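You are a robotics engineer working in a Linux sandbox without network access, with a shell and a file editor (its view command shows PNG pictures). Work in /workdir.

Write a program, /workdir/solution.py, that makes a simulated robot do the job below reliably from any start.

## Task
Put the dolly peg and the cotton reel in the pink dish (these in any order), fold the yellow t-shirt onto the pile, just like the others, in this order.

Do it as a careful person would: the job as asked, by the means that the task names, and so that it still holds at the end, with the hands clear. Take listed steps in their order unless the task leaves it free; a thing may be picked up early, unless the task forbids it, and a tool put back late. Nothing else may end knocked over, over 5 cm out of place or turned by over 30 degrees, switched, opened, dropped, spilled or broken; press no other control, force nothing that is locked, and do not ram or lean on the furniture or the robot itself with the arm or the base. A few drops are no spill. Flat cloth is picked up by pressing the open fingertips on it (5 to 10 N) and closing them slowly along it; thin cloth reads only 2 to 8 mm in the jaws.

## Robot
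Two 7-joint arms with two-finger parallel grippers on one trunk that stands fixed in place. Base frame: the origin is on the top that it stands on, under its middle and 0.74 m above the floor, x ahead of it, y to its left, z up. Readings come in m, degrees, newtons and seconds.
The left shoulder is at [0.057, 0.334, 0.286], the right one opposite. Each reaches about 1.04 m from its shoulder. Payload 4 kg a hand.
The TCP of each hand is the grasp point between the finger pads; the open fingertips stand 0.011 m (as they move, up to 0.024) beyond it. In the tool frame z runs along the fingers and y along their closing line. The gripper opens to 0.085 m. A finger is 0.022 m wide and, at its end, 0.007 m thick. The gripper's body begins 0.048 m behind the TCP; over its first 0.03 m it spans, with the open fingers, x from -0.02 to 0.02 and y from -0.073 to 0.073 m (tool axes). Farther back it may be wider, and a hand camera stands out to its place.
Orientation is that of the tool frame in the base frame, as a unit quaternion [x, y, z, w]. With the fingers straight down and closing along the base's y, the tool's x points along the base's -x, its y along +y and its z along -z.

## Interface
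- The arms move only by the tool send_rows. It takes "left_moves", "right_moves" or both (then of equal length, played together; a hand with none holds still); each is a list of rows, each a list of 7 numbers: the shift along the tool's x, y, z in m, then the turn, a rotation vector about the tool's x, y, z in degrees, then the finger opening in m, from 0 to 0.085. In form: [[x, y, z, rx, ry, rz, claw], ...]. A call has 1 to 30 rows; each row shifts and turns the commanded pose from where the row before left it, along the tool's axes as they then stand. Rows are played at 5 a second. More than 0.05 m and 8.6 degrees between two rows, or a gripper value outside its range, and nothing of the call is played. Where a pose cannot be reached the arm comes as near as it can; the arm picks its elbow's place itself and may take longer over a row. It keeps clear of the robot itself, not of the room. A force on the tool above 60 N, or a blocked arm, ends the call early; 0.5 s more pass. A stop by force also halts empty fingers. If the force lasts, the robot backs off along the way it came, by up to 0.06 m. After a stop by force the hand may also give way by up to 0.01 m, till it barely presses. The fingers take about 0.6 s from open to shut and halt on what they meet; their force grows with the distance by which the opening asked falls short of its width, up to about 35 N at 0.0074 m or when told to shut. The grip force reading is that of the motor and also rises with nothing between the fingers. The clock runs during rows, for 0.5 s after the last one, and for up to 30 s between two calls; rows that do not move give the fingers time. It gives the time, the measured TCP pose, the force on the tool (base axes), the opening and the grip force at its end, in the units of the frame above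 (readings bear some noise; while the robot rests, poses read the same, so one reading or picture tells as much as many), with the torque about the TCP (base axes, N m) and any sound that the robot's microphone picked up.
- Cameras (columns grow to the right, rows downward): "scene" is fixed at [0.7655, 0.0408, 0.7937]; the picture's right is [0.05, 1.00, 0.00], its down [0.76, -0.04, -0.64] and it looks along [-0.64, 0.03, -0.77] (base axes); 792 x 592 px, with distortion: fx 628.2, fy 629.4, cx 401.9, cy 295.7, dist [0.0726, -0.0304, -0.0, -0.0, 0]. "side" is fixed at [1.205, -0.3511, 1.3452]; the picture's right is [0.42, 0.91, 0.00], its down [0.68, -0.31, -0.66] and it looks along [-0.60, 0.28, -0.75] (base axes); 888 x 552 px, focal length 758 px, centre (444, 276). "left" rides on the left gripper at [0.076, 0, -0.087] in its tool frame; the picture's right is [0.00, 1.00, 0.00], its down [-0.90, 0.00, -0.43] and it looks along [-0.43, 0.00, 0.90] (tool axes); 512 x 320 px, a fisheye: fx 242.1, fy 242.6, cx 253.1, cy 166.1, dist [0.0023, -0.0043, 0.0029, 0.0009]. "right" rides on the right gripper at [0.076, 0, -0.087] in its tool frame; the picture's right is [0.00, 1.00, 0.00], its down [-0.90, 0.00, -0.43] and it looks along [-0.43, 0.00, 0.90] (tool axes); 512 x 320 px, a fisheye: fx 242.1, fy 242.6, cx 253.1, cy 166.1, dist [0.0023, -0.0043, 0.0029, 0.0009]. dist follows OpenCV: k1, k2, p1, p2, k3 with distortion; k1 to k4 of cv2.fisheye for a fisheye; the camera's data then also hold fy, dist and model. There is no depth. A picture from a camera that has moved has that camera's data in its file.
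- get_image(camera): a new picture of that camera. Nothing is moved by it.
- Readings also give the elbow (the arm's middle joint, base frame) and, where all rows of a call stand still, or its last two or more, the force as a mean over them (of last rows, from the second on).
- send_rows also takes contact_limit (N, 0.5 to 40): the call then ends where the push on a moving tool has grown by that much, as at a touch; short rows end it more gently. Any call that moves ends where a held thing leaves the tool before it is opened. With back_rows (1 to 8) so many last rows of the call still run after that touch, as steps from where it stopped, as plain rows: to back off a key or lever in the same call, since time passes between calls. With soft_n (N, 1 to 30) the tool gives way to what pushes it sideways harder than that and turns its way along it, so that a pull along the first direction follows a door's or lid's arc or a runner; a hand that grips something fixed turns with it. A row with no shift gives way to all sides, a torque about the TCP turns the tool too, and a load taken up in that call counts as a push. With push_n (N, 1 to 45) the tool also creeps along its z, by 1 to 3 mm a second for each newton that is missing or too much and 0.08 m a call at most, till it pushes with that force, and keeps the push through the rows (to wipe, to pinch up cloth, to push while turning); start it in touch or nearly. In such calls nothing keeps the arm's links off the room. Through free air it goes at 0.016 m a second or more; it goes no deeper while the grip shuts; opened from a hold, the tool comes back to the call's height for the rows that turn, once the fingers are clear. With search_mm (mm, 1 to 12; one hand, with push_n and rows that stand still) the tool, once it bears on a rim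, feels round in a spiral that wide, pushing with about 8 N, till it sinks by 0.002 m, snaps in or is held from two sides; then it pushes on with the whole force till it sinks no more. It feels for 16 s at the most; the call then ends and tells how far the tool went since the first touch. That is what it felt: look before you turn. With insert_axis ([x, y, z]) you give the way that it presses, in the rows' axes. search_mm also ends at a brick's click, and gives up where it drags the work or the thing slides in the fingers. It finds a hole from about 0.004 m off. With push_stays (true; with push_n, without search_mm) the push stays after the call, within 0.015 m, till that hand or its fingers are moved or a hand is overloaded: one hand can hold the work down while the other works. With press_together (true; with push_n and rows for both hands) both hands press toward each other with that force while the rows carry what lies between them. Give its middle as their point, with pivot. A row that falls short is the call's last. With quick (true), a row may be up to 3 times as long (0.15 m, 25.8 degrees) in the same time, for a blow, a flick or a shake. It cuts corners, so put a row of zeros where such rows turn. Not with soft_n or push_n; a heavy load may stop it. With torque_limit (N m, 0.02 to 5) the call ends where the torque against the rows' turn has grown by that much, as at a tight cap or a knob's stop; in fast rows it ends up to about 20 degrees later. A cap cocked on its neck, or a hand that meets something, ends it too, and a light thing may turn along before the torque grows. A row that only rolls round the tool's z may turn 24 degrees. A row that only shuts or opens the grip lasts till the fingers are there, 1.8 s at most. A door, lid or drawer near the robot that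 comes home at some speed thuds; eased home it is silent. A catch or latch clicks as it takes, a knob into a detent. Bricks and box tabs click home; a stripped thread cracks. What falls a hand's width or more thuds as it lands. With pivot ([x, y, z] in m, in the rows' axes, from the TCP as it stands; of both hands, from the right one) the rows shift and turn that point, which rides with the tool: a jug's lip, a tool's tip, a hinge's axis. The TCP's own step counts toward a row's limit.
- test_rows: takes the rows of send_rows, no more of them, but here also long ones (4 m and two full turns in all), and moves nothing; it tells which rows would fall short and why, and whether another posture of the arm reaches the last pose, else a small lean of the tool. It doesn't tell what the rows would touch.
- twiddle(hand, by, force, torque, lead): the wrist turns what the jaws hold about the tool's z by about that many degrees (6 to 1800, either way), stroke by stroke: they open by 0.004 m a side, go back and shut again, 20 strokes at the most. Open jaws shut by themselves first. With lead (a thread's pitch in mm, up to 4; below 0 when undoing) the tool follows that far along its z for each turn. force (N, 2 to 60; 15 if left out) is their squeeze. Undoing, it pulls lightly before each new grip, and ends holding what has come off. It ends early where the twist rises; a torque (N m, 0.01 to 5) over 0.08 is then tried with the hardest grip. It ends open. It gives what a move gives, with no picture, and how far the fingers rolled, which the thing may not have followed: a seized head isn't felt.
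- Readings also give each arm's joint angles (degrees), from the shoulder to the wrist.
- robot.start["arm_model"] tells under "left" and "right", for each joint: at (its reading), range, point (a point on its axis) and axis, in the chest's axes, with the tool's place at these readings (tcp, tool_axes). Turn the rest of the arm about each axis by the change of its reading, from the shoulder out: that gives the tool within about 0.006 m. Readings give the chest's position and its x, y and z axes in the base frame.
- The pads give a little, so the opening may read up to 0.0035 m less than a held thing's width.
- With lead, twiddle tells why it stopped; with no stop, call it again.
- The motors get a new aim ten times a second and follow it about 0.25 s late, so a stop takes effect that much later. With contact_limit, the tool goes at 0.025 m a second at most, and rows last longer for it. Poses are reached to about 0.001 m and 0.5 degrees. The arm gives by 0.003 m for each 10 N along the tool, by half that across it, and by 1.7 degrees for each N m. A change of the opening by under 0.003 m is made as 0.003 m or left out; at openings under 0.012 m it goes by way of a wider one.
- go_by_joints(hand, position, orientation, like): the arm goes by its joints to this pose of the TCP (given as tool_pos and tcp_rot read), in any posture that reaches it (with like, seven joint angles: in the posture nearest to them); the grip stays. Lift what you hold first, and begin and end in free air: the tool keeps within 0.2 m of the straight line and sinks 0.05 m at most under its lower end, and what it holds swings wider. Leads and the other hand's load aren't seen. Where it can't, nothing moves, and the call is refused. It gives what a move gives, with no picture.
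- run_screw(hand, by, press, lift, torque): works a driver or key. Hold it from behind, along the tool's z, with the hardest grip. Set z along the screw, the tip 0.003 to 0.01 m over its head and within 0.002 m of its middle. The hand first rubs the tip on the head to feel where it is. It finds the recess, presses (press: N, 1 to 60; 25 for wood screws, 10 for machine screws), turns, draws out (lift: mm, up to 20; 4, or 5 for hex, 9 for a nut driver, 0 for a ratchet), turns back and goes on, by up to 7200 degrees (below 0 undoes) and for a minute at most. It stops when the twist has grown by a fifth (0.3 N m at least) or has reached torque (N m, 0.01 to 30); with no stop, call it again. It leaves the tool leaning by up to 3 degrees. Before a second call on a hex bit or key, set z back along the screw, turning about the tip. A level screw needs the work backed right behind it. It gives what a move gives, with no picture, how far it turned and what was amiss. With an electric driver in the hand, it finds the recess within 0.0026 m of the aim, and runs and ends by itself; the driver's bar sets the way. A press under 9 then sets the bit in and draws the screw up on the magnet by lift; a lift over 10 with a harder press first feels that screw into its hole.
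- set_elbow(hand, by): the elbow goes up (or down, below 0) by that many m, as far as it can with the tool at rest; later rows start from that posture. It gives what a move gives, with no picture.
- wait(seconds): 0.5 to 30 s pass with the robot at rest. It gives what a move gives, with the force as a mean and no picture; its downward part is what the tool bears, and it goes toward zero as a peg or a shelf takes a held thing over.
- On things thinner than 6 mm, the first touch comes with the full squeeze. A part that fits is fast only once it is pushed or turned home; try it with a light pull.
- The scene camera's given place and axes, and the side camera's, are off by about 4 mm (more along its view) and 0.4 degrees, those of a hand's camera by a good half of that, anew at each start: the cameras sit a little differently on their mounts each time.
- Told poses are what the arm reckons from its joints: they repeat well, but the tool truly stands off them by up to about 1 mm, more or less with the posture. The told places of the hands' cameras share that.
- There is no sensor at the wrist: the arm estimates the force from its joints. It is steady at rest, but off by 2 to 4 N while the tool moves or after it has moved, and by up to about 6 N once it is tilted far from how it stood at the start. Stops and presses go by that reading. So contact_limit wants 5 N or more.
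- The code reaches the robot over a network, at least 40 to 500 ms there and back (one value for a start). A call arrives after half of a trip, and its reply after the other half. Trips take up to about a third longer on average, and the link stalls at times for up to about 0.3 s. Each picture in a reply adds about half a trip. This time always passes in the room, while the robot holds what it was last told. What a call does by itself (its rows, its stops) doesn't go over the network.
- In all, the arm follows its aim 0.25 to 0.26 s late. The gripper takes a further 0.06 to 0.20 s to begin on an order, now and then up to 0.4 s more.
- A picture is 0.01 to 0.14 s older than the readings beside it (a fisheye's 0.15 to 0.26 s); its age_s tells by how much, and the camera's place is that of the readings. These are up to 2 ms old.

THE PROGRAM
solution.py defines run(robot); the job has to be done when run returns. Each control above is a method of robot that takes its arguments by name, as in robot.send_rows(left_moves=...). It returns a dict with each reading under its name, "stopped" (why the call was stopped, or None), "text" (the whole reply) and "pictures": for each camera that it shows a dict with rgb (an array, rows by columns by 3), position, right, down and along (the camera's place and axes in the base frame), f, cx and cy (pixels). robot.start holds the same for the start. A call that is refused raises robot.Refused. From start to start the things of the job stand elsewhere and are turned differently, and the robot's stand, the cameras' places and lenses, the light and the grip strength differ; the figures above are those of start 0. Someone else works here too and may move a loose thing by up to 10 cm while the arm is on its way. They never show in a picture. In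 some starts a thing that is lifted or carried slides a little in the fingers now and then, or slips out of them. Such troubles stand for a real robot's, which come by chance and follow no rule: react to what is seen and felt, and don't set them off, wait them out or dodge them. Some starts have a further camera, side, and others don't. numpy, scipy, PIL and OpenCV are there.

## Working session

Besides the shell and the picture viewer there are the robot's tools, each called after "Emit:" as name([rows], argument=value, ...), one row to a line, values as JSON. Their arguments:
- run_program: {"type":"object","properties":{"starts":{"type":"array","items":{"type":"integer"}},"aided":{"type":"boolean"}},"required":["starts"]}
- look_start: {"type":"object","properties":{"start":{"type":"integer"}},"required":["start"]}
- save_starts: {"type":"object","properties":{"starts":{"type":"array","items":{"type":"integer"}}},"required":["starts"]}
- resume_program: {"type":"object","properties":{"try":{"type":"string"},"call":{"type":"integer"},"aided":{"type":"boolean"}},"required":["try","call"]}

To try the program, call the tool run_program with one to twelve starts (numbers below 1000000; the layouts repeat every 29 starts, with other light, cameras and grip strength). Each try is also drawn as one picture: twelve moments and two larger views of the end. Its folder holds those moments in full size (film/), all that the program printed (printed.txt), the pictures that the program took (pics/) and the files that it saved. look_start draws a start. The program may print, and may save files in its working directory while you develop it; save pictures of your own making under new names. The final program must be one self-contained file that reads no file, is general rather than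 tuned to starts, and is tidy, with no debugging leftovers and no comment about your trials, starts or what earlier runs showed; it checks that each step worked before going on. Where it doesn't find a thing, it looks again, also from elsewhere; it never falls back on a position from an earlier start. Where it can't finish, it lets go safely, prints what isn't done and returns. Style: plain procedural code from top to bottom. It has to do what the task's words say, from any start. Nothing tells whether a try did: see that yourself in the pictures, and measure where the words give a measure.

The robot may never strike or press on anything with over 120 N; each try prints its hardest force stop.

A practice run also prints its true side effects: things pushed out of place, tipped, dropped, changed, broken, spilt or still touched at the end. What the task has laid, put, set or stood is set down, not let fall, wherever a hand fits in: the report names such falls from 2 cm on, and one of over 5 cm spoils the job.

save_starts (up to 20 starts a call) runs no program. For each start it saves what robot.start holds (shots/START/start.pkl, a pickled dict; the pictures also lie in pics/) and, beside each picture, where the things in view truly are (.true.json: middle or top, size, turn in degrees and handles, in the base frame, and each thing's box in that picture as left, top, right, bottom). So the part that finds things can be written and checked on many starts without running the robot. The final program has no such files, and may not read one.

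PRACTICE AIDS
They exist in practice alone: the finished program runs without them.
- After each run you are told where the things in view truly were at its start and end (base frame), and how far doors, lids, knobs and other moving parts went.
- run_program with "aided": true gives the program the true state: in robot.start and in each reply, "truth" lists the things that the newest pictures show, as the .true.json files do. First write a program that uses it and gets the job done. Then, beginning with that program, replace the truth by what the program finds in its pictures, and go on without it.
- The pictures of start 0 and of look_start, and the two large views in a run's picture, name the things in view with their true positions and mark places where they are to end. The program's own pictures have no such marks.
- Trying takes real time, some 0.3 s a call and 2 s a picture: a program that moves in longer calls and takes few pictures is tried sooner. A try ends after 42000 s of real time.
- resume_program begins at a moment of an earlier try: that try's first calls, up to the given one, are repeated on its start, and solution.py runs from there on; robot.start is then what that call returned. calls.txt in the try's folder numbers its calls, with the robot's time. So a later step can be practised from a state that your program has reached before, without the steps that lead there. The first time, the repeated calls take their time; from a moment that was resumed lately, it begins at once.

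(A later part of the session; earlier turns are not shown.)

```bash
cd /workdir/sol; cat 2_sight.py; cat 3_things.py
```

```text
# ---------------------------------------------------------------- seeing

# Hue from, hue to (0 to 180) and least saturation, once the table is made grey.
COLOURS = {"yellow": (19, 34, 140), "pink": (150, 178, 45), "teal": (70, 96, 70),
           "blue": (97, 125, 55), "wood": (8, 28, 50), "any": (0, 180, 60)}
TABLE_SIZE = (0.71, 1.39)


def pixels_of(picture, points):
    """Where points fall in a hand camera's picture, and whether they are in view."""
    ray = points - np.asarray(picture["position"], np.float32)
    x, y, z = (ray @ np.asarray(picture[axis], np.float32) for axis in ("right", "down", "along"))
    off = np.hypot(x, y) + 1e-9
    angle = np.arctan2(off, z)
    scale = angle * np.polyval([*picture["dist"][::-1], 1], angle ** 2) / off
    column, row = x * scale * picture["f"] + picture["cx"], y * scale * picture["fy"] + picture["cy"]
    height, width = picture["rgb"].shape[:2]
    seen = (angle < 1.05) & (column > 1) & (column < width - 2) & (row > 1) & (row < height - 2)
    return column.astype(np.float32), row.astype(np.float32), seen


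def take_picture(robot, hand):
    """A hand camera's picture with the table made grey and the robot's own parts marked."""
    picture = dict(robot.get_image(camera=hand)["pictures"][hand])
    rgb = picture["rgb"].astype(np.float32)
    if hand not in now["gain"]:
        patch = np.stack(np.meshgrid(np.arange(0.12, 0.43, 0.01), SIDE[hand] * np.arange(-0.2, 0.38, 0.01), [0]), -1)
        column, row, seen = pixels_of(picture, patch.reshape(-1, 3))
        samples = rgb[row[seen].astype(int), column[seen].astype(int)]
        dimmest = samples.min(axis=1)
        now["gain"][hand] = 190 / np.median(samples[dimmest >= np.percentile(dimmest, 75)], axis=0)
    picture["rgb"] = np.clip(rgb * now["gain"][hand], 0, 255).astype(np.uint8)
    hsv = cv2.cvtColor(cv2.blur(picture["rgb"], (3, 3)), cv2.COLOR_RGB2HSV)
    hidden = (hsv[..., 2] < 75) & (hsv[..., 1] < 110)
    _, labels = cv2.connectedComponents(cv2.morphologyEx(hidden.astype(np.uint8), cv2.MORPH_OPEN, np.ones((3, 3))))
    hidden = cv2.dilate((hidden & np.isin(labels, labels[-3][labels[-3] > 0])).astype(np.uint8), np.ones((7, 7)))
    pose, half = now[hand], width_in(hand) / 2
    for sign in (1, -1):
        finger = np.array([[x, sign * y, z] for x in (-0.013, 0.013) for y in (half - 0.002, half + 0.011)
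                           for z in (0.002, -0.05)])
        column, row, _ = pixels_of(picture, pose[:3] + rotation(pose).apply(finger))
        cv2.fillConvexPoly(hidden, cv2.convexHull(np.c_[column, row].astype(np.int32)), 1)
    balls = np.r_[skeleton(OTHER[hand], now[OTHER[hand]])[0], skeleton(hand, pose)[0, 15:]]
    for centre, radius in zip(balls, np.r_[RADII, RADII[15:]]):
        ray = centre - picture["position"]
        if ray @ picture["along"] > 0.2 * np.linalg.norm(ray):
            side = np.cross(ray, picture["down"])
            rim = np.array([side, np.cross(ray, side)])
            rim = unit(np.arange(0, 6.28, 0.4)).T @ (rim / np.linalg.norm(rim, axis=1)[:, None])
            column, row, _ = pixels_of(picture, centre + 1.1 * radius * rim)
            cv2.fillPoly(hidden, [np.c_[column, row].astype(np.int32)], 1)
    picture["hidden"] = hidden
    return picture


def from_above(picture, centre, reach, height, cell):
    """The picture laid onto a level plane around a centre; rows run along x, columns along y."""
    reach = np.broadcast_to(reach, 2)
    x, y = (np.arange(c - r, c + r, cell, dtype=np.float32) for c, r in zip(centre, reach))
    points = np.stack(np.broadcast_arrays(x[:, None], y[None], np.float32(height)), axis=-1)
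    column, row, seen = pixels_of(picture, points)
    rgb = cv2.remap(picture["rgb"], column, row, cv2.INTER_LINEAR)
    seen &= cv2.remap(picture["hidden"], column, row, cv2.INTER_NEAREST) == 0
    low, high = now["table"]
    on_table = ((points[..., :2] > low) & (points[..., :2] < high)).all(axis=-1)
    return {"rgb": rgb, "hsv": cv2.cvtColor(rgb, cv2.COLOR_RGB2HSV), "xy": points[..., :2],
            "seen": seen, "known": seen & on_table, "cell": cell}


def coloured(view, *names):
    hue, saturation, value = np.moveaxis(view["hsv"], -1, 0)
    mask = np.zeros(hue.shape, bool)
    for name in names:
        first, last, least = COLOURS[name]
        mask |= (hue >= first) & (hue <= last) & (saturation >= least)
    return mask & (value > 35) & (saturation > 125 - 0.4 * value) & view["known"]


def grown(view, mask, by):
    size = 2 * max(int(round(abs(by) / view["cell"])), 1) + 1
    disc = cv2.getStructuringElement(cv2.MORPH_ELLIPSE, (size, size))
    return (cv2.dilate if by > 0 else cv2.erode)(mask.astype(np.uint8), disc) > 0


def blobs(view, mask, least_area):
    """The connected parts of a mask that are large enough, largest first."""
    count, labels, stats, _ = cv2.connectedComponentsWithStats(mask.astype(np.uint8))
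    order = sorted(range(1, count), key=lambda k: -stats[k, cv2.CC_STAT_AREA])
    return [labels == k for k in order if stats[k, cv2.CC_STAT_AREA] * view["cell"] ** 2 >= least_area]


def box_of(points):
    """Frame (second axis along the longer side) and size of the least rectangle round points."""
    centre, size, degrees = cv2.minAreaRect(np.asarray(points * 1000, np.float32))
    angle = np.radians(degrees + (90 if size[1] > size[0] else 0))
    return (np.array(centre) / 1000, angle), np.sort(size) / 1000


def painted(view, outline):
    """The mask of an outline given in base coordinates."""
    mask = np.zeros(view["known"].shape, np.uint8)
    corners = (outline - view["xy"][0, 0])[:, ::-1] / view["cell"]
    return cv2.fillPoly(mask, [np.round(corners * 8).astype(np.int32)], 1, shift=3) > 0


def overlap(view, mask, outline):
    shape = painted(view, outline) & view["known"]
    return (shape & mask).sum() / max((shape | mask).sum(), 1)


def match(view, mask, outline, angles, traced=0):
    """The frame in which an outline covers a mask best, and how well (up to 1).

    With traced, only the rim along so many of the outline's first points counts.
    """
    cell = view["cell"]
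    evidence = cv2.GaussianBlur(np.where(mask, 1.0, -1.0 * view["known"]).astype(np.float32), (0, 0), 0.004 / cell)
    best = (-np.inf, None)
    for angle in angles:
        corners = place((np.zeros(2), angle), outline) / cell
        low = np.floor(corners.min(axis=0) - 0.03 / cell)
        stamp, rim = np.zeros((2, *(corners.max(axis=0) + 0.03 / cell - low + 1).astype(int)), np.uint8)
        corners = np.round((corners - low)[:, ::-1] * 8).astype(np.int32)
        stamp = cv2.fillPoly(stamp, [corners], 255, cv2.LINE_AA, 3).astype(np.float32) / 255
        if traced:
            stamp = (2 * stamp - 1) * cv2.polylines(rim, [corners[:traced]], False, 1, int(0.05 / cell), shift=3)
        score = cv2.filter2D(evidence, -1, stamp / np.abs(stamp).sum(), anchor=(0, 0), borderType=cv2.BORDER_CONSTANT)
        spot = np.unravel_index(np.argmax(score), score.shape)
        if score[spot] > best[0]:
            best = (score[spot], (view["xy"][spot] - low * cell, angle))
    return best[1], best[0] if traced else overlap(view, mask, place(best[1], outline))


def edge_profile(views, axis, band):
    """Places along an axis and how sharp a long, straight edge runs across each."""
    profiles = []
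    for view in views:
        shade = cv2.GaussianBlur(np.log(view["rgb"].astype(np.float32) + 10), (0, 0), 0.7)
        step = np.roll(shade, 2, axis) - np.roll(shade, -2, axis)
        step -= (np.roll(step, 4, axis) + np.roll(step, -4, axis)) / 2
        plain = grown(view, view["seen"] & ~coloured(view, "yellow", "pink", "teal"), -0.025)
        across = view["xy"][..., 1 - axis]
        usable = plain & (across > band[0]) & (across < band[1])
        median = np.ma.median(np.ma.masked_where(np.dstack([~usable] * 3), step), axis=1 - axis)
        strength = np.ma.sqrt((median ** 2).sum(axis=-1))
        profiles.append(np.ma.masked_where(usable.sum(axis=1 - axis) * view["cell"] < 0.2, strength))
    places = np.moveaxis(views[0]["xy"][..., axis], axis, 0)[:, 0]
    return places.astype(float), np.ma.stack(profiles).mean(axis=0).filled(0)


def measure_table(pictures):
    """Keep the corners of the table's top, and of the room that the arms may use over it."""
    now["table"] = (np.full(2, -np.inf), np.full(2, np.inf))
    views = [from_above(picture, (0.25, 0), (0.5, 1.15), 0, 0.004) for picture in pictures]
    x, sharp = edge_profile(views, 0, (-0.35, 0.35))
    edges = np.flatnonzero((x > 0.3) & (sharp > 0.07))
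    front = x[edges[0] + np.argmax(sharp[edges[0]:edges[0] + 7])] if len(edges) else 0.5
    y, sharp = edge_profile(views, 1, (front - 0.55, front - 0.01))
    pairs = np.sqrt(sharp + 0.01)
    pairs = pairs[:, None] * pairs * (np.abs(y - y[:, None] - TABLE_SIZE[1]) < 0.018) * (y[:, None] < -0.37) * (y > 0.37)
    right, left = y[list(np.unravel_index(np.argmax(pairs), pairs.shape))]
    floor = np.mean([coloured(view, "wood")[view["xy"][..., 0] > front].sum() for view in views]) * 0.004 ** 2
    now["table"] = (np.array([front - TABLE_SIZE[0], right]), np.array([front, left]))
    now["room"] = (now["table"][0] - 0.02, now["table"][1] + [0.25 if floor > 0.02 else 0.02, 0.03])


# ---------------------------------------------------------------- finding things

DISH_SIZE, DISH_RIM = (0.10, 0.15), 0.035
PILE_SIZE, PACKET_SIZE, PILE_TOP = (0.168, 0.208), (0.176, 0.217), 0.042  # its flat top, and its outline
HEIGHT = {"peg": 0.008, "reel": 0.021, "dish": DISH_RIM, "pile": PILE_TOP, "shirt": 0.025}
POSTS = np.concatenate([centre[:2] + 0.052 * unit(np.arange(0, 6.28, 0.3)).T for centre in (*SHOULDER.values(), TRUNK)])


def survey(robot):
    """Raise both hands, measure the table and keep the pictures for finding things."""
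    for hand in sorted(HANDS, key=lambda name: SIDE[name] * now[name][1]):
        stand_up(robot, hand, rest_pose(hand))
    for outward in (False, True):
        low, high = now["table"]
        extent = {"left": high[1], "right": -low[1]}
        ways = {hand: [([0.42, SIDE[hand] * (max(extent[hand] - 0.4, 0.1) if outward else 0.26), 0.38, 0], 0.0)]
                for hand in HANDS}
        move(robot, ways)
        now["pictures"] += [take_picture(robot, hand) for hand in HANDS]
        measure_table(now["pictures"])
    rest(robot, HANDS)


def rest(robot, hands):
    hands = [hand for hand in hands if np.abs(now[hand] - rest_pose(hand)).max() > 0.02]
    if hands:
        move(robot, {hand: [(at_height(now[hand][:3], max(now[hand][2], 0.14)), None), (rest_pose(hand), None)]
                     for hand in hands})
        unwind(robot)


def spot(picture, name, centre, reach, cell):
    """Frame of a thing in one picture and how fully it shows, or None."""
    view = from_above(picture, centre, reach, HEIGHT[name], cell)
    if name in ("peg", "reel"):
        large = sum(blobs(view, coloured(view, "yellow", "pink", "teal"), 0.003), np.zeros_like(view["known"])) > 0
        mask = coloured(view, "wood", "blue", "yellow") & ~grown(view, large, 0.005)
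        mask = grown(view, grown(view, grown(view, mask, 0.003), -0.006), 0.003) & grown(view, view["known"], -0.004)
        found = []
        for blob in blobs(view, mask, 0.0005):
            frame, size = box_of(view["xy"][blob])
            blue = (blob & coloured(view, "blue")).sum() / blob.sum()
            low, high = now["table"]
            if (frame[0] < low + [0.08, 0.012]).any() or (frame[0] > high - 0.008).any() or size[1] > 0.13:
                continue
            if "dish" in now and gap_to(now["dish"], DISH_SIZE, frame[0]) < 0:
                continue
            if name == "peg" and blue < 0.05 and size[1] > 0.06 and size[0] < 0.03:
                found.append((frame, 1 - abs(size[1] - 0.096) * 10 - abs(size[0] - 0.016) * 20))
            if name == "reel" and 0.022 < size[0] < 0.05 and (blue > 0.05 or size[1] < 0.065):
                found.append((frame, 0.8 + min(blue, 0.2) - abs(size[0] - 0.034) * 20))
        return max(found, key=lambda entry: entry[1], default=None)
    colour = {"dish": "pink", "pile": "teal", "shirt": "yellow"}[name]
    parts = blobs(view, coloured(view, colour), 0.002 if name == "dish" else 0.008)
    if not parts:
        return None
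    mask = grown(view, grown(view, parts[0], 0.02), -0.02)
    frame, size = box_of(view["xy"][mask])
    if name == "shirt":
        return frame, (grown(view, mask, 0.01) & view["known"]).sum() / grown(view, mask, 0.01).sum()
    view = from_above(picture, frame[0], 0.2, HEIGHT[name], 0.002)
    mask = grown(view, grown(view, coloured(view, colour), 0.004), -0.004)
    if name == "dish":
        points = view["xy"][grown(view, mask, -0.003)]
        mask = painted(view, cv2.convexHull(points.astype(np.float32))[:, 0]) & view["known"] | mask if len(points) else mask
    outline = rectangle(DISH_SIZE if name == "dish" else PILE_SIZE)
    frame, _ = match(view, mask, outline, np.radians(np.arange(0, 180, 9)))
    frame, fit = match(view, mask, outline, frame[1] + np.radians(np.arange(-6, 6.1, 1.5)))
    shape = painted(view, place(frame, outline))
    return frame, fit * (shape & view["known"]).sum() / shape.sum()


def look_pose(hand, point, height, other_pose=None):
    """Pose in which a hand's camera stands about that high over a point, and its cost."""
    outward = bearing(point[:2] - SHOULDER[hand][:2])
    poses = []
    for heading in outward + np.radians([0, -30, 30, -60, 60]):
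        for lean in ([0.0, 0.0], *(np.radians(tilt) * unit(outward) for tilt in (-30, -15, 15, 30, 45))):
            pose = np.r_[0, 0, 0, heading, lean]
            gaze, camera = rotation(pose).apply([[-0.2, 0, 0.98], [0.076, 0, -0.111]])
            pose[:3] = np.r_[point[:2], 0] - gaze * height - camera
            poses.append(pose)
    return easiest(hand, poses, other_pose, 0.1 * (np.array(poses)[:, 3] - outward) ** 2)


def look_at(robot, hand, point, height):
    pose, cost = look_pose(hand, point, height)
    if cost < 1.5:
        first = [(at_height(now[hand][:3], 0.13), None)] if now[hand][2] < 0.09 else []
        move(robot, {hand: first + [(pose, 0.0)]})
    return take_picture(robot, hand)


def nearest_hand(point):
    return "left" if point[1] > 0 else "right"


def find(robot, name):
    """Frame of a thing, from the pictures at hand or from new ones, checked by a near look."""
    low, high = now["table"]
    lookouts = [(x, y) for x in (0.3, 0.08) for y in np.linspace(low[1] + 0.2, high[1] - 0.2, 4)]
    pictures = now["pictures"]
    for lookout in [None, *lookouts]:
        if lookout is not None:
            rest(robot, [OTHER[nearest_hand(lookout)]])
            pictures = [look_at(robot, nearest_hand(lookout), np.array(lookout), 0.45)]
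        found = [spot(picture, name, (low + high) / 2, (high - low) / 2, 0.003) for picture in pictures]
        for frame, _ in sorted(filter(None, found), key=lambda entry: -entry[1])[:2]:
            hand = nearest_hand(frame[0])
            rest(robot, [OTHER[hand]])
            for _ in range(3):
                picture = look_at(robot, hand, frame[0], 0.3 if name in ("peg", "reel", "dish") else 0.42)
                near = spot(picture, name, frame[0], 0.25, 0.002)
                if near is None:
                    break
                moved, frame = np.linalg.norm(near[0][0] - frame[0]), near[0]
                log('near', name, near)
                if near[1] > 0.55 and moved < 0.05:
                    now["latest"] = picture
                    return frame
    return None


def find_pile(robot):
    """The pile's frame, with its second axis running from the collar to the fold."""
    frame = find(robot, "pile")
    if frame is None:
        return None
    view = from_above(now["latest"], frame[0], 0.18, PILE_TOP, 0.0015)
    shade = np.log(view["rgb"][..., 1].astype(np.float32) + 5)
    lines = np.abs(cv2.GaussianBlur(shade, (0, 0), 1.5) - cv2.GaussianBlur(shade, (0, 0), 5))
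    inner = grown(view, coloured(view, "teal"), -0.014)
    across, along = np.moveaxis(local(frame, view["xy"]), -1, 0)
    marks = [lines[inner & (np.abs(across) < 0.055) & (sign * along > 0.04)].mean() for sign in (-1, 1)]
    return frame[0], frame[1] + (0 if marks[0] > marks[1] else np.pi)


# ---------------------------------------------------------------- the peg, the reel and the dish

# Place in the dish (across, along), opening to come down with, and the width in the jaws.
SMALL = {"reel": ((0.017, 0.027), 0.058, 0.031), "peg": ((-0.017, -0.008), 0.042, 0.015)}
CARRY_HEIGHT = 0.053


def plan_carry(name, frame, dish, hands=HANDS):
    """Hand and poses to take a small thing and to set it in the dish, with the same pitch."""
    view = from_above(now["latest"], frame[0], 0.1, 0.015, 0.004)
    clutter = view["xy"][coloured(view, "any")]
    clutter = clutter[gap_to(frame, (0.03, 0.11) if name == "peg" else (0.055, 0.055), clutter) > 0]
    lying = name == "peg" or coloured(view, "blue")[gap_to(frame, (0.012, 0.012), view["xy"]) < 0].mean() > 0.7
    grasps = [frame[1]] if lying else np.radians(np.arange(0, 180, 15))
    sets = [dish[1]] if name == "peg" else dish[1] + np.radians([60, 75, 90, 105, 120])
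    choices = []
    for hand in hands:
        for pitch in np.radians(np.arange(-45, 46, 7.5)):
            takes = level_poses([*frame[0], 0.004], grasps, [pitch])
            fingers = frame[0] + 0.034 * np.array([unit(takes[:, 3] + turn).T for turn in (np.pi / 2, -np.pi / 2)])
            room = np.linalg.norm(fingers[:, :, None] - clutter, axis=-1).min(axis=(0, 2), initial=1)
            idle = rest_pose(OTHER[hand])
            take, cost = easiest(hand, takes, idle, np.maximum(1 - room / 0.025, 0) ** 2 * 2 + 0.02 * takes[:, 3] ** 2)
            puts = level_poses([*place(dish, SMALL[name][0]), 0.009], sets, [pitch])
            put, more = easiest(hand, puts, idle, 0.03 * (puts[:, 3] - take[3]) ** 2)
            choices.append((cost + more + 0.8 * (hand != nearest_hand(frame[0] + dish[0])), hand, take, put))
    return min(choices, key=lambda choice: choice[0])[1:]


def follow(pose, old, new):
    """A pose carried along with a thing from one frame to another."""
    turn = new[1] - old[1]
    lean = np.linalg.norm(pose[4:]) * unit(bearing(pose[4:]) + turn)
    return np.r_[place(new, local(old, pose[:2])), pose[2], pose[3] + turn, lean]


def same_way(frame, like):
    """A symmetric thing's frame, turned by half a turn if that brings it nearer to another."""
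    return frame[0], like[1] + wrap(frame[1] - like[1], np.pi)


def contents(picture, dish):
    """Area of the wood and thread that show inside the dish."""
    view = from_above(picture, dish[0], 0.12, 0.015, 0.0015)
    inside = gap_to(dish, DISH_SIZE, view["xy"]) < -0.004
    return (grown(view, coloured(view, "wood", "blue", "yellow"), -0.0015) & inside).sum() * view["cell"] ** 2


def find_dish(robot):
    """Measure the dish anew and keep its frame."""
    frame = None
    if "dish" in now:
        hand = nearest_hand(now["dish"][0])
        now["latest"] = look_at(robot, hand, now["dish"][0], 0.3)
        found = spot(now["latest"], "dish", now["dish"][0], 0.25, 0.002)
        frame = found[0] if found and found[1] > 0.75 else None
    frame = frame or find(robot, "dish")
    if frame is not None:
        now["dish"] = same_way(frame, now.get("dish", frame))
    return frame is not None


def take_small(robot, name, frame):
    """Grasp the peg or the reel; gives the hand and the pose to set it down in, or None."""
    opening, width = SMALL[name][1:]
    hand, take, put = plan_carry(name, frame, now["dish"])
    rest(robot, [OTHER[hand]])
    for height in (0.13, 0.06):
        move(robot, {hand: [(at_height(take, height), opening)]})
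        now["latest"] = take_picture(robot, hand)
        seen = spot(now["latest"], name, frame[0], 0.16, 0.001)
        if seen is None or np.linalg.norm(seen[0][0] - frame[0]) > 0.02:
            return None
        if height > 0.1:
            frame = seen[0]
            _, take, put = plan_carry(name, frame, now["dish"], [hand])
    move(robot, {hand: [(take, opening)]}, contact_limit=12)
    if now[hand][2] < 0.012:
        set_grip(robot, {hand: [0.0, 0.0]})
        if width - 0.008 < width_in(hand) < width + 0.014:
            return hand, put
        set_grip(robot, {hand: [opening]})
    move(robot, {hand: [(at_height(now[hand], 0.13), None)]})
    return None


def set_in_dish(robot, name, hand, put):
    """Carry what the hand holds low over the table and set it down in the dish."""
    width = width_in(hand)
    move(robot, {hand: [(at_height(now[hand], CARRY_HEIGHT), None)]}, pace=0.02)
    for height in (CARRY_HEIGHT, 0.17, 0.17, 0.17):
        if width_in(hand) < width - 0.007:
            break
        move(robot, {hand: [(at_height(put, height), None)]}, pace=0.03)
        seen = spot(take_picture(robot, hand), "dish", now["dish"][0], 0.3, 0.002)
        if seen and np.linalg.norm(seen[0][0] - now["dish"][0]) < 0.012:
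            break
        if seen and seen[1] > 0.5 and height > CARRY_HEIGHT:
            dish = same_way(seen[0], now["dish"])
            put, now["dish"] = follow(put, now["dish"], dish), dish
    if now[hand][2] > CARRY_HEIGHT + 0.02:
        move(robot, {hand: [(at_height(put, CARRY_HEIGHT), None)]}, pace=0.03)
    for limit in (8, 11, 14):
        if width_in(hand) > width - 0.007 and now[hand][2] > put[2] + 0.007:
            move(robot, {hand: [(put, None)]}, contact_limit=limit)
    set_grip(robot, {hand: [width + 0.011] * 2})
    move(robot, {hand: [(at_height(now[hand], 0.07), None), (at_height(now[hand], 0.13), 0.0)]}, pace=0.025)


def put_in_dish(robot, name):
    """Put the peg or the reel in the dish and see that it lies there."""
    for _ in range(6):
        if not find_dish(robot):
            return False
        before = contents(now["latest"], now["dish"])
        frame = find(robot, name)
        if frame is None:
            return False
        held = take_small(robot, name, frame)
        if held:
            set_in_dish(robot, name, *held)
            rest(robot, [held[0]])
            if find_dish(robot) and contents(now["latest"], now["dish"]) > before + 0.0003:
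                return True
        rest(robot, HANDS)
        now["pictures"] = [take_picture(robot, hand) for hand in HANDS] + now["pictures"][2:]
    return False


def dish_way_gap(start, goal, obstacles):
    """Least gap between the dish, sliding from one frame to another, and some points."""
    return min(gap_to((start[0] + share * (goal[0] - start[0]), start[1] + share * (goal[1] - start[1])),
                      DISH_SIZE, obstacles).min() for share in np.linspace(0.15, 1, 7))


def plan_slide(goals, costs):
    """Hand, rim grip and goal for sliding the dish to the best of some frames."""
    dish, choices = now["dish"], []
    for goal, cost in zip(goals, costs):
        for hand in HANDS:
            for rim, along in (((0.047, -0.025), 0), ((-0.047, -0.025), 0), ((0.01, -0.072), np.pi / 2)):
                grips = level_poses([*place(dish, rim), 0.022], [dish[1] + along], np.radians([-30, -15, 0, 15, 30]))
                idle = rest_pose(OTHER[hand])
                middle = ((dish[0] + goal[0]) / 2, (dish[1] + goal[1]) / 2)
                later = sum(strain(hand, [follow(grip, dish, frame) for grip in grips], idle) for frame in (middle, goal))
                grip, total = easiest(hand, grips, idle, later + 0.03 * grips[:, 3] ** 2)
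                choices.append((cost + total + 0.8 * (hand != nearest_hand(dish[0] + goal[0])), hand, grip, goal))
    return min(choices, key=lambda choice: choice[0])[1:]


def slide_dish(robot, goals, costs):
    """Slide the dish by its rim to one of some frames and see that it got there."""
    for _ in range(4):
        hand, grip, goal = plan_slide(goals, costs)
        rest(robot, [OTHER[hand]])
        move(robot, {hand: [(at_height(grip, 0.14), 0.026)]})
        seen = spot(take_picture(robot, hand), "dish", now["dish"][0], 0.25, 0.002)
        if seen and np.linalg.norm(seen[0][0] - now["dish"][0]) < 0.01:
            move(robot, {hand: [(at_height(grip, 0.055), None)]})
            if move(robot, {hand: [(grip, None)]}, contact_limit=8):
                set_grip(robot, {hand: [0.012, 0.0, 0.0]})
                now["dish stood"].append(now["dish"])
                move(robot, {hand: [(raised(follow(grip, now["dish"], goal), 0.001), None)]}, pace=0.018)
                now["dish"] = (goal[0] + now[hand][:2] - follow(grip, now["dish"], goal)[:2], goal[1])
                set_grip(robot, {hand: [0.024] * 2})
            move(robot, {hand: [(at_height(now[hand], 0.07), None), (at_height(now[hand], 0.13), 0.0)]}, pace=0.025)
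        rest(robot, [hand])
        if not find_dish(robot):
            return False
        if np.linalg.norm(now["dish"][0] - goal[0]) < 0.02 and abs(now["dish"][1] - goal[1]) < 0.2:
            return True
    return False


def make_room(robot, zone, shirt):
    """Slide the dish out of a zone (frame and size), clear of the points of the shirt."""
    dish, (low, high) = now["dish"], now["table"]
    rim, corners = rectangle(DISH_SIZE), place(now["pile"], rectangle(PACKET_SIZE))
    if gap_to(*zone, place(dish, rim)).min() > 0.03:
        return True
    obstacles = np.concatenate([shirt, POSTS, *np.linspace(corners, np.roll(corners, 1, axis=0), 12)])
    options = []
    for x in np.arange(0.1, high[0], 0.025):
        for y in np.arange(low[1] + 0.05, high[1], 0.025):
            for turn in np.radians([0, -30, 30, -60, 60, -90, 90]):
                goal = (np.array([x, y]), dish[1] + turn)
                corners = place(goal, rim)
                if (corners > low + 0.012).all() and (corners < high - 0.012).all():
                    clear = min(gap_to(*zone, corners).min(), 0.07)
                    options.append((25 * (0.07 - clear) + np.linalg.norm(goal[0] - dish[0]) + 0.1 * abs(turn), goal))
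    options.sort(key=lambda option: option[0])
    free = []
    for cost, goal in options:
        fresh = all(np.linalg.norm(goal[0] - other[0]) + 0.07 * abs(goal[1] - other[1]) > 0.05 for _, other in free)
        if fresh and dish_way_gap(dish, goal, obstacles) > 0.012:
            free.append((cost, goal))
            if len(free) == 20:
                break
    return bool(free) and slide_dish(robot, [goal for _, goal in free], [cost for cost, _ in free])


def bring_dish_back(robot, shirt=None):
    """Slide the dish back the way it came, unless points of the shirt lie near that way."""
    stops = [now["dish"], *now["dish stood"][::-1]]
    if shirt is not None and any(dish_way_gap(*leg, shirt) < 0.03 for leg in zip(stops, stops[1:])):
        return False
    if len(stops) > 1 and not (find_dish(robot) and all(slide_dish(robot, [stop], [0]) for stop in stops[1:])):
        del now["dish stood"][len(stops) - 1:]
        return False
    now["dish stood"].clear()
    return True
```

```bash
cd /workdir/sol; cat 4_cloth.py
```

```text
# ---------------------------------------------------------------- handling cloth

PINCH = 0.04  # opening with which the fingertips are pressed on the cloth
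TIME_ALLOWED = 750  # no new attempt at spreading the shirt begins after so many seconds


def settle(choices, extras):
    """For each hand the least strained of its poses, given the other's; and their cost."""
    poses = {hand: easiest(hand, choices[hand], raised(rest_pose(OTHER[hand]), 9), extras)[0] for hand in choices}
    costs = {}
    for hand in [*choices] * 2:
        poses[hand], costs[hand] = easiest(hand, choices[hand], poses[OTHER[hand]], extras)
    return poses, sum(costs.values())


def plan_pair(spots, heading, routes, orders, skews=(0,), tilt=(0, 0)):
    """Cost and poses for both hands to pinch two spots, and their ways from there.

    A route lists places, each with the hand's turn by then. The pinch may be askew to the heading
    by one of the skews, which the hand undoes as it rises; a tilt makes one fingertip bear first.
    """
    skew, pitch = (grid.ravel() for grid in np.meshgrid(np.radians(skews), PITCHES))
    starts = []
    for hands in orders:
        for flips in ((0, 0), (0, 1), (1, 0), (1, 1)):
            choices, square = {}, {}
            for hand, spot, flip in zip(hands, spots, flips):
                outward = bearing(spot[:2] - SHOULDER[hand][:2])
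                roll = wrap(heading - outward, np.pi)
                square[hand] = outward + roll - flip * np.pi * np.sign(roll)
                ahead, closing = unit(square[hand] + skew).T, unit(square[hand] + skew + np.pi / 2).T
                lean = pitch[:, None] * ahead + np.linalg.norm(tilt) * np.sign(closing @ tilt)[:, None] * closing
                choices[hand] = np.c_[np.tile(spot, (len(skew), 1)), square[hand] + skew, lean]
            takes, cost = settle(choices, 0.8 * skew ** 2)
            ways = {hand: np.array(route) for hand, route in zip(hands, routes)}
            for hand, way in ways.items():
                risen = np.minimum(np.maximum.accumulate(way[:, 2]) / 0.2, 1)
                way[:, 3] += takes[hand][3] + risen * (square[hand] - takes[hand][3])
            starts.append((cost + 0.02 * sum((takes[hand][3] - now[hand][3]) ** 2 for hand in hands), takes, ways))
    best = (np.inf,)
    for cost, takes, ways in sorted(starts, key=lambda entry: entry[0]):
        if cost < best[0]:
            tracks = plan({hand: [(target, None) for target in way] for hand, way in ways.items()}, takes)
            cost += max(sum(strain(hand, tracks[hand][k, :6], tracks[OTHER[hand]][k, :6])[0] for hand in HANDS)
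                        for k in range(len(tracks["left"])))
            cost += 0.3 * sum((tracks[hand][-1, 4:6] ** 2).sum() for hand in HANDS)
            best = min(best, (cost, takes, ways), key=lambda entry: entry[0])
    log('pair %.2f' % best[0], *[f'{h} {best[1][h]} -> {best[2][h][-1]}' for h in best[1]])
    return best


def out_of_way(hand, points):
    """A pose for a free hand, near its rest pose but well to the side of some points."""
    poses = np.array([rest_pose(hand) + [x, SIDE[hand] * y, 0, SIDE[hand] * y, 0, 0]
                      for x in (-0.04, 0, 0.08) for y in np.arange(0, 0.5, 0.04)])
    gaps = poses[:, None, :2] - np.array(points)
    gaps = np.hypot(0.5 * gaps[..., 0], np.maximum(SIDE[hand] * gaps[..., 1], 0)).min(axis=1)
    wish = 20 * np.maximum(0.38 - gaps, 0) ** 2 + 0.3 * np.linalg.norm(poses - rest_pose(hand), axis=1)
    return easiest(hand, poses, raised(rest_pose(OTHER[hand]), 9), wish)[0]


def backed(pose, height):
    """A pose drawn back along its fingers to a height."""
    axis = rotation(pose).apply([0, 0, 1])[0]
    return np.r_[pose[:3] + axis * (height - pose[2]) / axis[2], pose[3:]]


def holding(hands):
    return all(width_in(hand) > 0.001 for hand in hands)


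def pinch(robot, poses, opening=PINCH):
    """Press the open fingertips on the cloth and shut them; true if every hand has some."""
    move(robot, {hand: [(raised(pose, 0.085), opening), (raised(pose, 0.011 * np.linalg.norm(pose[4:])), opening)]
                 for hand, pose in poses.items()})
    set_grip(robot, {hand: opening * np.array([1, 0.75, 0.5, 0]) for hand in poses}, push_n=8)
    return holding(poses)


def let_go(robot, hands, sweep=(0, 0)):
    """Open the fingers where they are, brush them along by a sweep and draw them back."""
    set_grip(robot, {hand: [0.03] for hand in hands})
    swept = {hand: now[hand] + [*sweep, 0, 0, 0, 0] for hand in hands}
    clear = {hand: backed(pose, pose[2] + 0.04) for hand, pose in swept.items()}
    move(robot, {hand: [(swept[hand], None), (clear[hand], None), (raised(clear[hand], 0.07), None)] for hand in hands})


def carry(robot, ways, pace=0.045):
    """Take held cloth along ways of bare targets; true if it is still held at their ends."""
    held = [hand for hand in ways if holding([hand])]
    move(robot, {hand: [(target, None) for target in way] for hand, way in ways.items()}, pace)
    return not now["reply"]["stopped"] and holding(held)


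def lay_down(robot, ways, pace, sweep):
    """Carry cloth to the ends of the ways and let go, brushing the pinched edge onward."""
    if not carry(robot, ways, pace):
        return False
    show(robot, 'down')
    let_go(robot, HANDS, sweep * unit(bearing(sum(way[-1] - way[-2] for way in ways.values()))))
    return True


def put_down(robot):
    """After a mishap, trail whatever is still held onto the table and let go of it."""
    held = [hand for hand in HANDS if holding([hand])]
    x, y = now["work"]
    if any(now[hand][2] > 0.1 for hand in held):
        ys = {hand: np.clip(now[hand][1], y - 0.2, y + 0.2) for hand in held}
        carry(robot, {hand: [at_height(now[hand][:3], 0.56), [x + 0.17, ys[hand], 0.56], [x + 0.17, ys[hand], 0.42],
                             [x - 0.09, ys[hand], 0.03]] for hand in held})
    low = [hand for hand in HANDS if hand in held or now[hand][2] < 0.1]
    if low:
        let_go(robot, low)


# ---------------------------------------------------------------- seeing the shirt

# Half the flat shirt, across from its middle and down from its shoulders.
HALF = np.array([(0, 0.018), (0.05, 0), (0.146, 0.022), (0.255, 0.076), (0.215, 0.166), (0.15, 0.14), (0.15, 0.42)])
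FOLD = 0.087  # the side folds lie this far from the middle
ONE_SIDE_FOLDED = np.r_[[(-0.05, 0)], HALF, [(0.1, 0.42), (-FOLD, 0.42), (-FOLD, 0.008)]]


def cloth_in(pictures, centre, height=0.005):
    """The view from above around a centre, pieced from pictures, and the shirt's mask in it."""
    view = from_above(pictures[0], centre, 0.44, height, 0.002)
    for picture in pictures[1:]:
        more, missing = from_above(picture, centre, 0.44, height, 0.002), ~view["seen"]
        for key in ("rgb", "hsv", "known", "seen"):
            view[key][missing] = more[key][missing]
    parts = blobs(view, grown(view, grown(view, coloured(view, "yellow"), -0.004), 0.004), 0.004)
    mask = np.zeros(view["known"].shape, np.uint8)
    for part in parts:
        cv2.drawContours(mask, [rim_of(part)], 0, 1, -1)
    return view, mask > 0


def rim_of(mask):
    return max(cv2.findContours(mask.astype(np.uint8), cv2.RETR_EXTERNAL, cv2.CHAIN_APPROX_NONE)[0], key=len)


def look_over(robot, centre, height, level=0.005):
    """The view from above and the shirt's mask, from as many places as it takes to show all of it."""
    pictures, aim = [], np.array(centre)
    for _ in range(3):
        hand = nearest_hand(aim)
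        aside = out_of_way(OTHER[hand], [aim])
        move(robot, {hand: [(look_pose(hand, aim, height, aside)[0], 0.0)], OTHER[hand]: [(aside, 0.0)]})
        unwind(robot)
        pictures.append(take_picture(robot, hand))
        view, mask = cloth_in(pictures, centre, level)
        cut = grown(view, mask, 0.008) & ~view["seen"]
        if cut.sum() < 15:
            break
        aim = (aim + view["xy"][cut].mean(axis=0)) / 2
    return view, mask


def corner_of(view, mask, direction, inset):
    """A spot just inside the mask's farthest point in a direction, and the corner's direction."""
    points = view["xy"][mask]
    tip = points[np.argmax(points @ direction)]
    outward = bearing(tip - points[np.linalg.norm(points - tip, axis=1) < 0.045].mean(axis=0))
    return tip - inset * unit(outward), outward


def farthest_corner(view, mask, start):
    points = view["xy"][mask] - start
    return corner_of(view, mask, unit(bearing(points[np.argmax(np.linalg.norm(points, axis=1))])), 0.017)


def notch_of(view, mask):
    """A spot just inside the deepest notch of a heap, where its layers part."""
    outline = rim_of(mask)
    hull = cv2.convexHull(outline)
    column, row = max(outline[:, 0], key=lambda point: cv2.pointPolygonTest(hull, point.astype(float), True))
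    outward = bearing(view["xy"][row, column] - view["xy"][mask].mean(axis=0))
    return view["xy"][row, column] - V["notch"] * unit(outward), outward


def find_side(view, mask, near):
    """The shirt's frame and the spots to pinch its far sleeve and hem corner, if that side lies spread out.

    The collar is looked for on the left if near is 1, and on the right if it is -1.
    """
    coarse = {key: value if key == "cell" else value[::2, ::2] for key, value in view.items()}
    coarse["cell"] *= 2
    far = np.array([-near, 1])
    outline = np.insert(ONE_SIDE_FOLDED, 7, (0.15, 0.3), axis=0) * far
    frame, _ = match(coarse, mask[::2, ::2], outline, np.radians(np.arange(-78, 79, 6) - near * 90), 8)
    frame, fit = match(view, mask, outline, frame[1] + np.radians(np.arange(-4, 4.1, 1)), 8)
    armpit = painted(view, place(frame, np.array([(0.16, 0.155), (0.21, 0.178), (0.16, 0.3)]) * far))
    spots = []
    for corner, direction, reach in ((HALF[3], (0.94, -0.34), 0.09), (HALF[6], (0.6, 0.8), 0.15)):
        close = mask & (np.linalg.norm(view["xy"] - place(frame, corner * far), axis=-1) < reach)
        close &= view["xy"][..., 0] < now["table"][1][0] - 0.006
        if not close.any():
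            return None
        spots.append(corner_of(view, close, place((0, frame[1]), direction * far), 0.018)[0])
    covered = (armpit & mask).sum() / max(armpit.sum(), 1)
    show(robot0(), 'side %d %.2f %.2f %.3f' % (near, fit, covered, np.linalg.norm(spots[0] - spots[1])), view, mask, place(frame, ONE_SIDE_FOLDED * far), spots, cam=near == SIDE[now["hands"][0]])
    if fit > (0.54 if covered < 0.3 else 0.63) and np.linalg.norm(spots[0] - spots[1]) > 0.24:
        return frame, np.array(spots)
    return None


def folded_edge(view, mask, frame, sign):
    """How far from the shirt's middle its folded side runs, at the shoulders and at the hem."""
    across, along = (local(frame, view["xy"][mask]) * [-sign, 1]).T
    marks = np.arange(0.04, 0.39, 0.02)
    return np.polyval(np.polyfit(marks, [across[np.abs(along - mark) < 0.005].max(initial=0) for mark in marks], 1), [0, 0.42])


def face_up(view, mask):
    """Whether the print on the shirt's chest shows."""
    return (coloured(view, "blue") & grown(view, mask, 0.01)).sum() * view["cell"] ** 2 > 0.0003


# ---------------------------------------------------------------- spreading the shirt

def choose_work_place():
    """Keep where the shirt's middle will lie, and the hands for its collar end and its hem."""
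    low, high = now["table"]
    side = np.sign(now["pile"][0][1] - (low[1] + high[1]) / 2)
    y = side * min(0.02, (side * place(now["pile"], rectangle(PILE_SIZE))[:, 1]).min() - 0.255)
    if abs(y) > 0.2:
        y = np.sign(y) * max(abs(y), 0.36)  # the near sleeve has to pass the arm's base
    now["work"] = np.array([np.clip(high[0] - 0.258, 0.21 if abs(y) < 0.08 else 0.25, 0.27), y])
    now["hands"] = HANDS if y > -0.2 else HANDS[::-1]


def hang_and_lay(ends):
    """Routes that hang the shirt up in front of the table and draw it inward, to two places."""
    front = now["table"][1][0]
    out = min(front + 0.1, now["room"][1][0] - 0.07)
    low = 0.5 if out < front + 0.05 else 0.3
    routes = []
    for x, y in ends:
        drop = x - ends[:, 0].min()
        routes.append([[front - 0.12, y, 0.56 - drop], [out, y, 0.56 - drop], [out, y, low - drop],
                       [0.4 * out + 0.6 * ends[:, 0].min() + 0.7 * drop, y, 0.2 - 0.7 * drop], [x, y, 0.02]])
    return routes


def trail(robot, spot, outward, height):
    """Hang the shirt from a spot and trail it over the table; gives its far corner, or None."""
    (first, second), (x, y) = now["hands"], now["work"]
    side = SIDE[first]
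    start, end = np.array([[x + 0.08, y - side * 0.19], [x + 0.08, y + side * 0.24]])
    aside = out_of_way(second, [spot, start])
    height += PILE_TOP * (gap_to(now["pile"], PACKET_SIZE, spot) < 0.02)
    pose, _ = easiest(first, level_poses([*spot, height], outward + np.radians([-30, -15, 0, 15, 30])), aside)
    move(robot, {first: [(at_height(now[first], max(now[first][2], 0.2)), None)], second: [(aside, None)]})
    unwind(robot)
    way = [[*spot, 0.15], [*(0.6 * spot + 0.4 * start), 0.42], [*start, 0.56], [*start, 0.44], [*end, 0.05]]
    if not (pinch(robot, {first: pose}) and carry(robot, {first: way})):
        return None
    view, mask = cloth_in([look_at(robot, second, start + [0, side * 0.06], 0.36)], now["work"], 0.01)
    if mask.any(): show(robot, 'trail %.3f' % np.linalg.norm(farthest_corner(view, mask, now[first][:2])[0] - now[first][:2]), view, mask)
    return farthest_corner(view, mask, now[first][:2]) if mask.any() else None


def draw_out(robot, spot, outward, height):
    """Trail the shirt till it hangs at full length, take its far corner too and lay it between the hands."""
    (first, second), (x, y) = now["hands"], now["work"]
    corner = trail(robot, spot, outward, height)
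    for _ in range(2):
        if corner and np.linalg.norm(corner[0] - now[first][:2]) < V["long"]:
            let_go(robot, [first])
            corner = trail(robot, *corner, 0.01)
    if corner is None:
        return
    pose, _ = easiest(second, level_poses([*corner[0], 0.008], corner[1] + np.radians([-20, 0, 20])))
    if pinch(robot, {second: pose}):
        span = min(np.linalg.norm(now[first][:3] - now[second][:3]) - 0.02, 0.46)
        routes = hang_and_lay(np.array([[max(x - 0.09, 0.15), y + SIDE[hand] * span / 2] for hand in HANDS]))
        carry(robot, {hand: [at_height(now[hand][:3], 0.1), *route] for hand, route in zip(HANDS, routes)})


def fold_over(frame, sign, grips):
    """Routes that lay a side of the shirt over its middle, for fingertips at two places on it."""
    return [[[*place(frame, [sign * (FOLD + 0.005), along]), max(0.9 * (across - FOLD), 0.01) + 0.008],
             [*place(frame, [sign * (2 * FOLD - across), along]), 0.018]] for across, along in grips]


def lay_flat(robot, frame, spots):
    """Hang the shirt by its far sleeve and hem corner, lay it flat the other way up and fold that side in."""
    near, (x, y) = SIDE[now["hands"][0]], now["work"]
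    sleeve = np.clip(-near * local(frame, spots[0])[0] - 0.013, 0.165, V["sleeve"])
    grips = np.array([(sleeve, 0.085), V["hem"]])
    goal = (np.array([x, y + near * 0.21]), -near * np.pi / 2)
    turn = wrap(goal[1] - frame[1])
    routes = [[[*spot, 0.1, 0]] + [[*point, turn] for point in lay + fold] for spot, lay, fold in
              zip(spots, hang_and_lay(place(goal, grips * [near, 1])), fold_over(goal, near, grips))]
    _, takes, ways = plan_pair(np.c_[spots, [0.008] * 2], frame[1], routes, [now["hands"]])
    log('grips', grips.ravel(), 'goal', goal)
    if pinch(robot, takes) and carry(robot, {hand: way[:4] for hand, way in ways.items()}):
        if carry(robot, {hand: way[4:-2] for hand, way in ways.items()}):
            show(robot, 'laid')
            lay_down(robot, {hand: way[-2:] for hand, way in ways.items()}, 0.03, V["sweep1"])


# ---------------------------------------------------------------- folding

def time_left():
    return now["reply"]["time"] < TIME_ALLOWED


def fold_far_side(robot, frame, spots, edge):
    """Draw the shirt outward by its open side and fold that in, abreast of the other fold."""
    far = -SIDE[now["hands"][0]]
    ends = place(frame, [[far * (FOLD - edge[0]), 0], [far * min(FOLD - edge[1], 0), 0.42]])
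    frame = (ends[0], bearing(ends[1] - ends[0]))
    grips = local(frame, spots) * [far, 1] - np.c_[V["gather2"], (0, 0)]
    shift = max(min(now["table"][1][0] - 0.17, 0.33) - ends[:, 0].mean(), 0.03)
    goal = (frame[0] + [shift, 0], frame[1])
    routes = [[[*point, 0] for point in ([*spot, 0.018], [*place(goal, grip * [far, 1]), 0.018], *fold)]
              for spot, grip, fold in zip(spots, grips, fold_over(goal, far, grips))]
    _, takes, ways = plan_pair(np.c_[spots, [0.008] * 2], frame[1], routes, [now["hands"]])
    now["shirt"] = (place(goal, [0, 0.21]), goal[1])
    return pinch(robot, takes) and lay_down(robot, ways, 0.035, V["sweep1"])


def fold_sides(robot, view, mask):
    """Spread the shirt face down, as often as it takes, and fold both its sides in."""
    near = SIDE[now["hands"][0]]
    while mask.any() and time_left():
        middle = view["xy"][mask].mean(axis=0)
        corner, outward = farthest_corner(view, mask, middle)
        heaped = np.linalg.norm(corner - middle) < 0.13
        side = None if heaped else find_side(view, mask, near)
        if heaped:
            draw_out(robot, *notch_of(view, mask), 0.018)
        elif side is None:
            reverse = find_side(view, mask, -near)
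            if reverse:
                corner, outward = reverse[1][0], bearing(reverse[1][0] - middle)
            draw_out(robot, corner, outward, 0.012)
        else:
            frame, spots = side
            edge = folded_edge(view, mask, frame, -near)
            whole = overlap(view, mask, place(frame, ONE_SIDE_FOLDED * [-near, 1]))
            log('LOOK whole %.2f up %d edge %.3f %.3f' % (whole, face_up(view, mask), *edge), (local(frame, spots) * [-near, 1]).ravel(), np.degrees(frame[1]))
            if whole < V["whole"] or face_up(view, mask) or (np.abs(edge - FOLD) > V["edge"]).any():
                lay_flat(robot, frame, spots)
            elif fold_far_side(robot, frame, spots, edge):
                return True
        put_down(robot)
        view, mask = look_over(robot, now["work"] + [0.06, 0], 0.52)
    return False


def measure(view, mask, like):
    """Frame at the middle of a folded shirt, turned about like another, its size and how square it is."""
    points = view["xy"][mask]
    angle = like[1] + wrap(box_of(points)[0][1] - like[1], np.pi / 2)
    low, high = np.percentile(local((0, angle), points), [0.5, 99.5], axis=0)
    return (place((0, angle), (low + high) / 2), angle), high - low, len(points) * view["cell"] ** 2 / np.prod(high - low)


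def look_at_folded(robot, height, level, lengths):
    """The points and the size of the partly folded shirt if it is square and of such a length, else None."""
    view, mask = look_over(robot, now["shirt"][0], height, level)
    if not mask.any():
        return None
    now["shirt"], size, fill = measure(view, mask, now["shirt"])
    show(robot, 'folded %.3f %.3f %.2f' % (*size, fill), view, mask, place(now["shirt"], rectangle(size)))
    if fill > 0.8 and 0.15 < size[0] < V["wide"] and lengths[0] < size[1] < lengths[1]:
        return view["xy"][mask], size
    return None


def fold_in_half(robot):
    """Draw the strip within reach of both hands and lay its hem just short of its collar end."""
    for _ in range(3):
        strip = look_at_folded(robot, 0.5, 0.008, (0.37, 0.46))
        if strip is None:
            return False
        box, (width, length) = now["shirt"], strip[1]
        across, along = local(box, strip[0]).T
        sides = np.percentile(across[np.abs(along - length / 2 + 0.03) < 0.015], [1, 99]) + [V["hemin"], -V["hemin"]]
        spots = [(side, along[np.abs(across - side) < 0.012].max() - 0.024) for side in sides]
        aside, pull = abs(place(box, [0, -length / 2])[1]), 0
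        while aside - pull > 0.335 or aside - pull > V["aside"] and gap_to(
                now["pile"], PACKET_SIZE, place(box, [(side, pull + 0.03) for side in (-0.09, 0, 0.09)])).min() > 0.015:
            pull += 0.01
        middle = np.percentile(across[along < 0.06 - length / 2], [1, 99]).mean()
        routes = []
        for sign, spot in zip((-1, 1), spots):
            start = np.add(spot, [0, pull])
            goal = np.array([middle + sign * V["hemspan"], pull - length / 2 + V["short"]])
            route = [(*spot, 0.075), (*start, 0.075)] if pull else [(*(spot - np.array([0, 0.01])), 0.025)]
            route += [(*(start + share * (goal - start)), height)
                      for share, height in ((0.25, 0.12), (0.5, 0.155), (0.75, 0.115), (1, 0.024))]
            routes.append([[*place(box, step[:2]), step[2], 0] for step in route])
        _, takes, ways = plan_pair(np.c_[place(box, spots), [0.01] * 2], box[1] + np.pi / 2, routes,
                                   [HANDS, HANDS[::-1]], (-30, -15, 0, 15, 30))
        if pinch(robot, takes) and lay_down(robot, ways, 0.035, V["sweep2"]):
            now["shirt"] = (place(box, [0, pull - length / 4]), box[1])
            return True
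        put_down(robot)
    return False


def routes_to_pile(box, length, grip, hands_apart):
    """Routes that lift the folded shirt by its collar end and draw it onto the pile, collar up."""
    pile, hang = now["pile"], length - grip - V["open"] / 2
    turn, top = wrap(pile[1] + np.pi - box[1]), PILE_TOP + hang + 0.07
    steps = [(place(box, [0, grip - length / 2 + along]), height, 0) for along, height in ((0.03, 0.06), (0.11, 0.11))]
    begin, first, last = place(box, [0, length / 2 - 0.02]), PACKET_SIZE[1] / 2 + 0.03, length / 2 - hang + V["back"]
    steps += [(begin + share * (place(pile, [0, first]) - begin), top, turn * min(1.5 * share, 1))
              for share in np.linspace(0, 1, 7)]
    steps += [(place(pile, [0, first + share * (last - first)]), PILE_TOP + V["endz"] + rise * (hang - 0.025), turn)
              for share, rise in ((0, 1), (0.37, 0.85), (0.68, 0.55), (0.9, 0.17), (1, 0))]
    return [[[*place((point, box[1] + by), [sign * hands_apart / 2, 0]), height, by] for point, height, by in steps]
            for sign in (-1, 1)]


def put_on_pile(robot):
    """Pinch both halves at the corners of the collar end and lay the shirt on the pile."""
    for grip in V["grips"]:
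        packet = look_at_folded(robot, 0.42, 0.015, (0.185, 0.26))
        if packet is None:
            return False
        box, (width, length) = now["shirt"], packet[1]
        across, along = local(box, packet[0]).T
        sides = np.percentile(across[np.abs(along + length / 2 - grip) < 0.015], [1, 99]) + [V["sidein"], -V["sidein"]]
        spots = place(box, [(side, grip - length / 2) for side in sides])
        routes = routes_to_pile((place(box, [sides.mean(), 0]), box[1]), length, grip, sides[1] - sides[0])
        _, takes, ways = plan_pair(np.c_[spots, [0.012] * 2], box[1] + np.pi / 2, routes, [HANDS, HANDS[::-1]],
                                   range(-45, 46, 15), V["tilt"] * unit(box[1]))
        if pinch(robot, takes, V["open"]) and carry(robot, {hand: way[:2] for hand, way in ways.items()}, 0.03):
            view, mask = cloth_in([take_picture(robot, hand) for hand in HANDS], box[0])
            under = view["known"] & (gap_to((place(box, [0, 0.02 - length / 2]), box[1]), (0.15, 0.025), view["xy"]) < 0)
            show(robot, 'lifted %d %d' % ((mask & under).sum(), under.sum()), view, mask, place((place(box, [0, 0.02 - length / 2]), box[1]), rectangle((0.15, 0.025))))
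            if (mask & under).sum() <= 0.5 * under.sum():
                if not carry(robot, {hand: way[2:-5] for hand, way in ways.items()}, 0.035): return False
                show(robot, 'over')
                return lay_down(robot, {hand: way[-5:] for hand, way in ways.items()}, 0.025, V["sweep3"])
            lay_down(robot, {hand: [way[0][:3], at_height(takes[hand], 0.024)[:3]] for hand, way in ways.items()}, 0.03, 0.02)
        put_down(robot)
    return False


def lies_neatly(robot):
    """Whether the shirt lies on the pile with its edges on the pile's."""
    view, mask = look_over(robot, now["pile"][0], 0.42, PILE_TOP + 0.012)
    if not mask.any():
        return False
    box, size, fill = measure(view, mask, now["pile"])
    low, high = np.percentile(local(now["pile"], view["xy"][mask]), [0.3, 99.7], axis=0)
    off = np.array([-low, high]) - np.array(PACKET_SIZE) / 2
    show(robot, 'end %.3f %.3f %.2f' % (*size, fill), view, mask, place(now['pile'], rectangle(PACKET_SIZE)))
    log('END', off.ravel(), np.degrees(box[1] - now['pile'][1]))
    return fill > 0.85 and np.abs(off).max() < V["off"] and np.abs(size - PACKET_SIZE).max() < V["off"]
```

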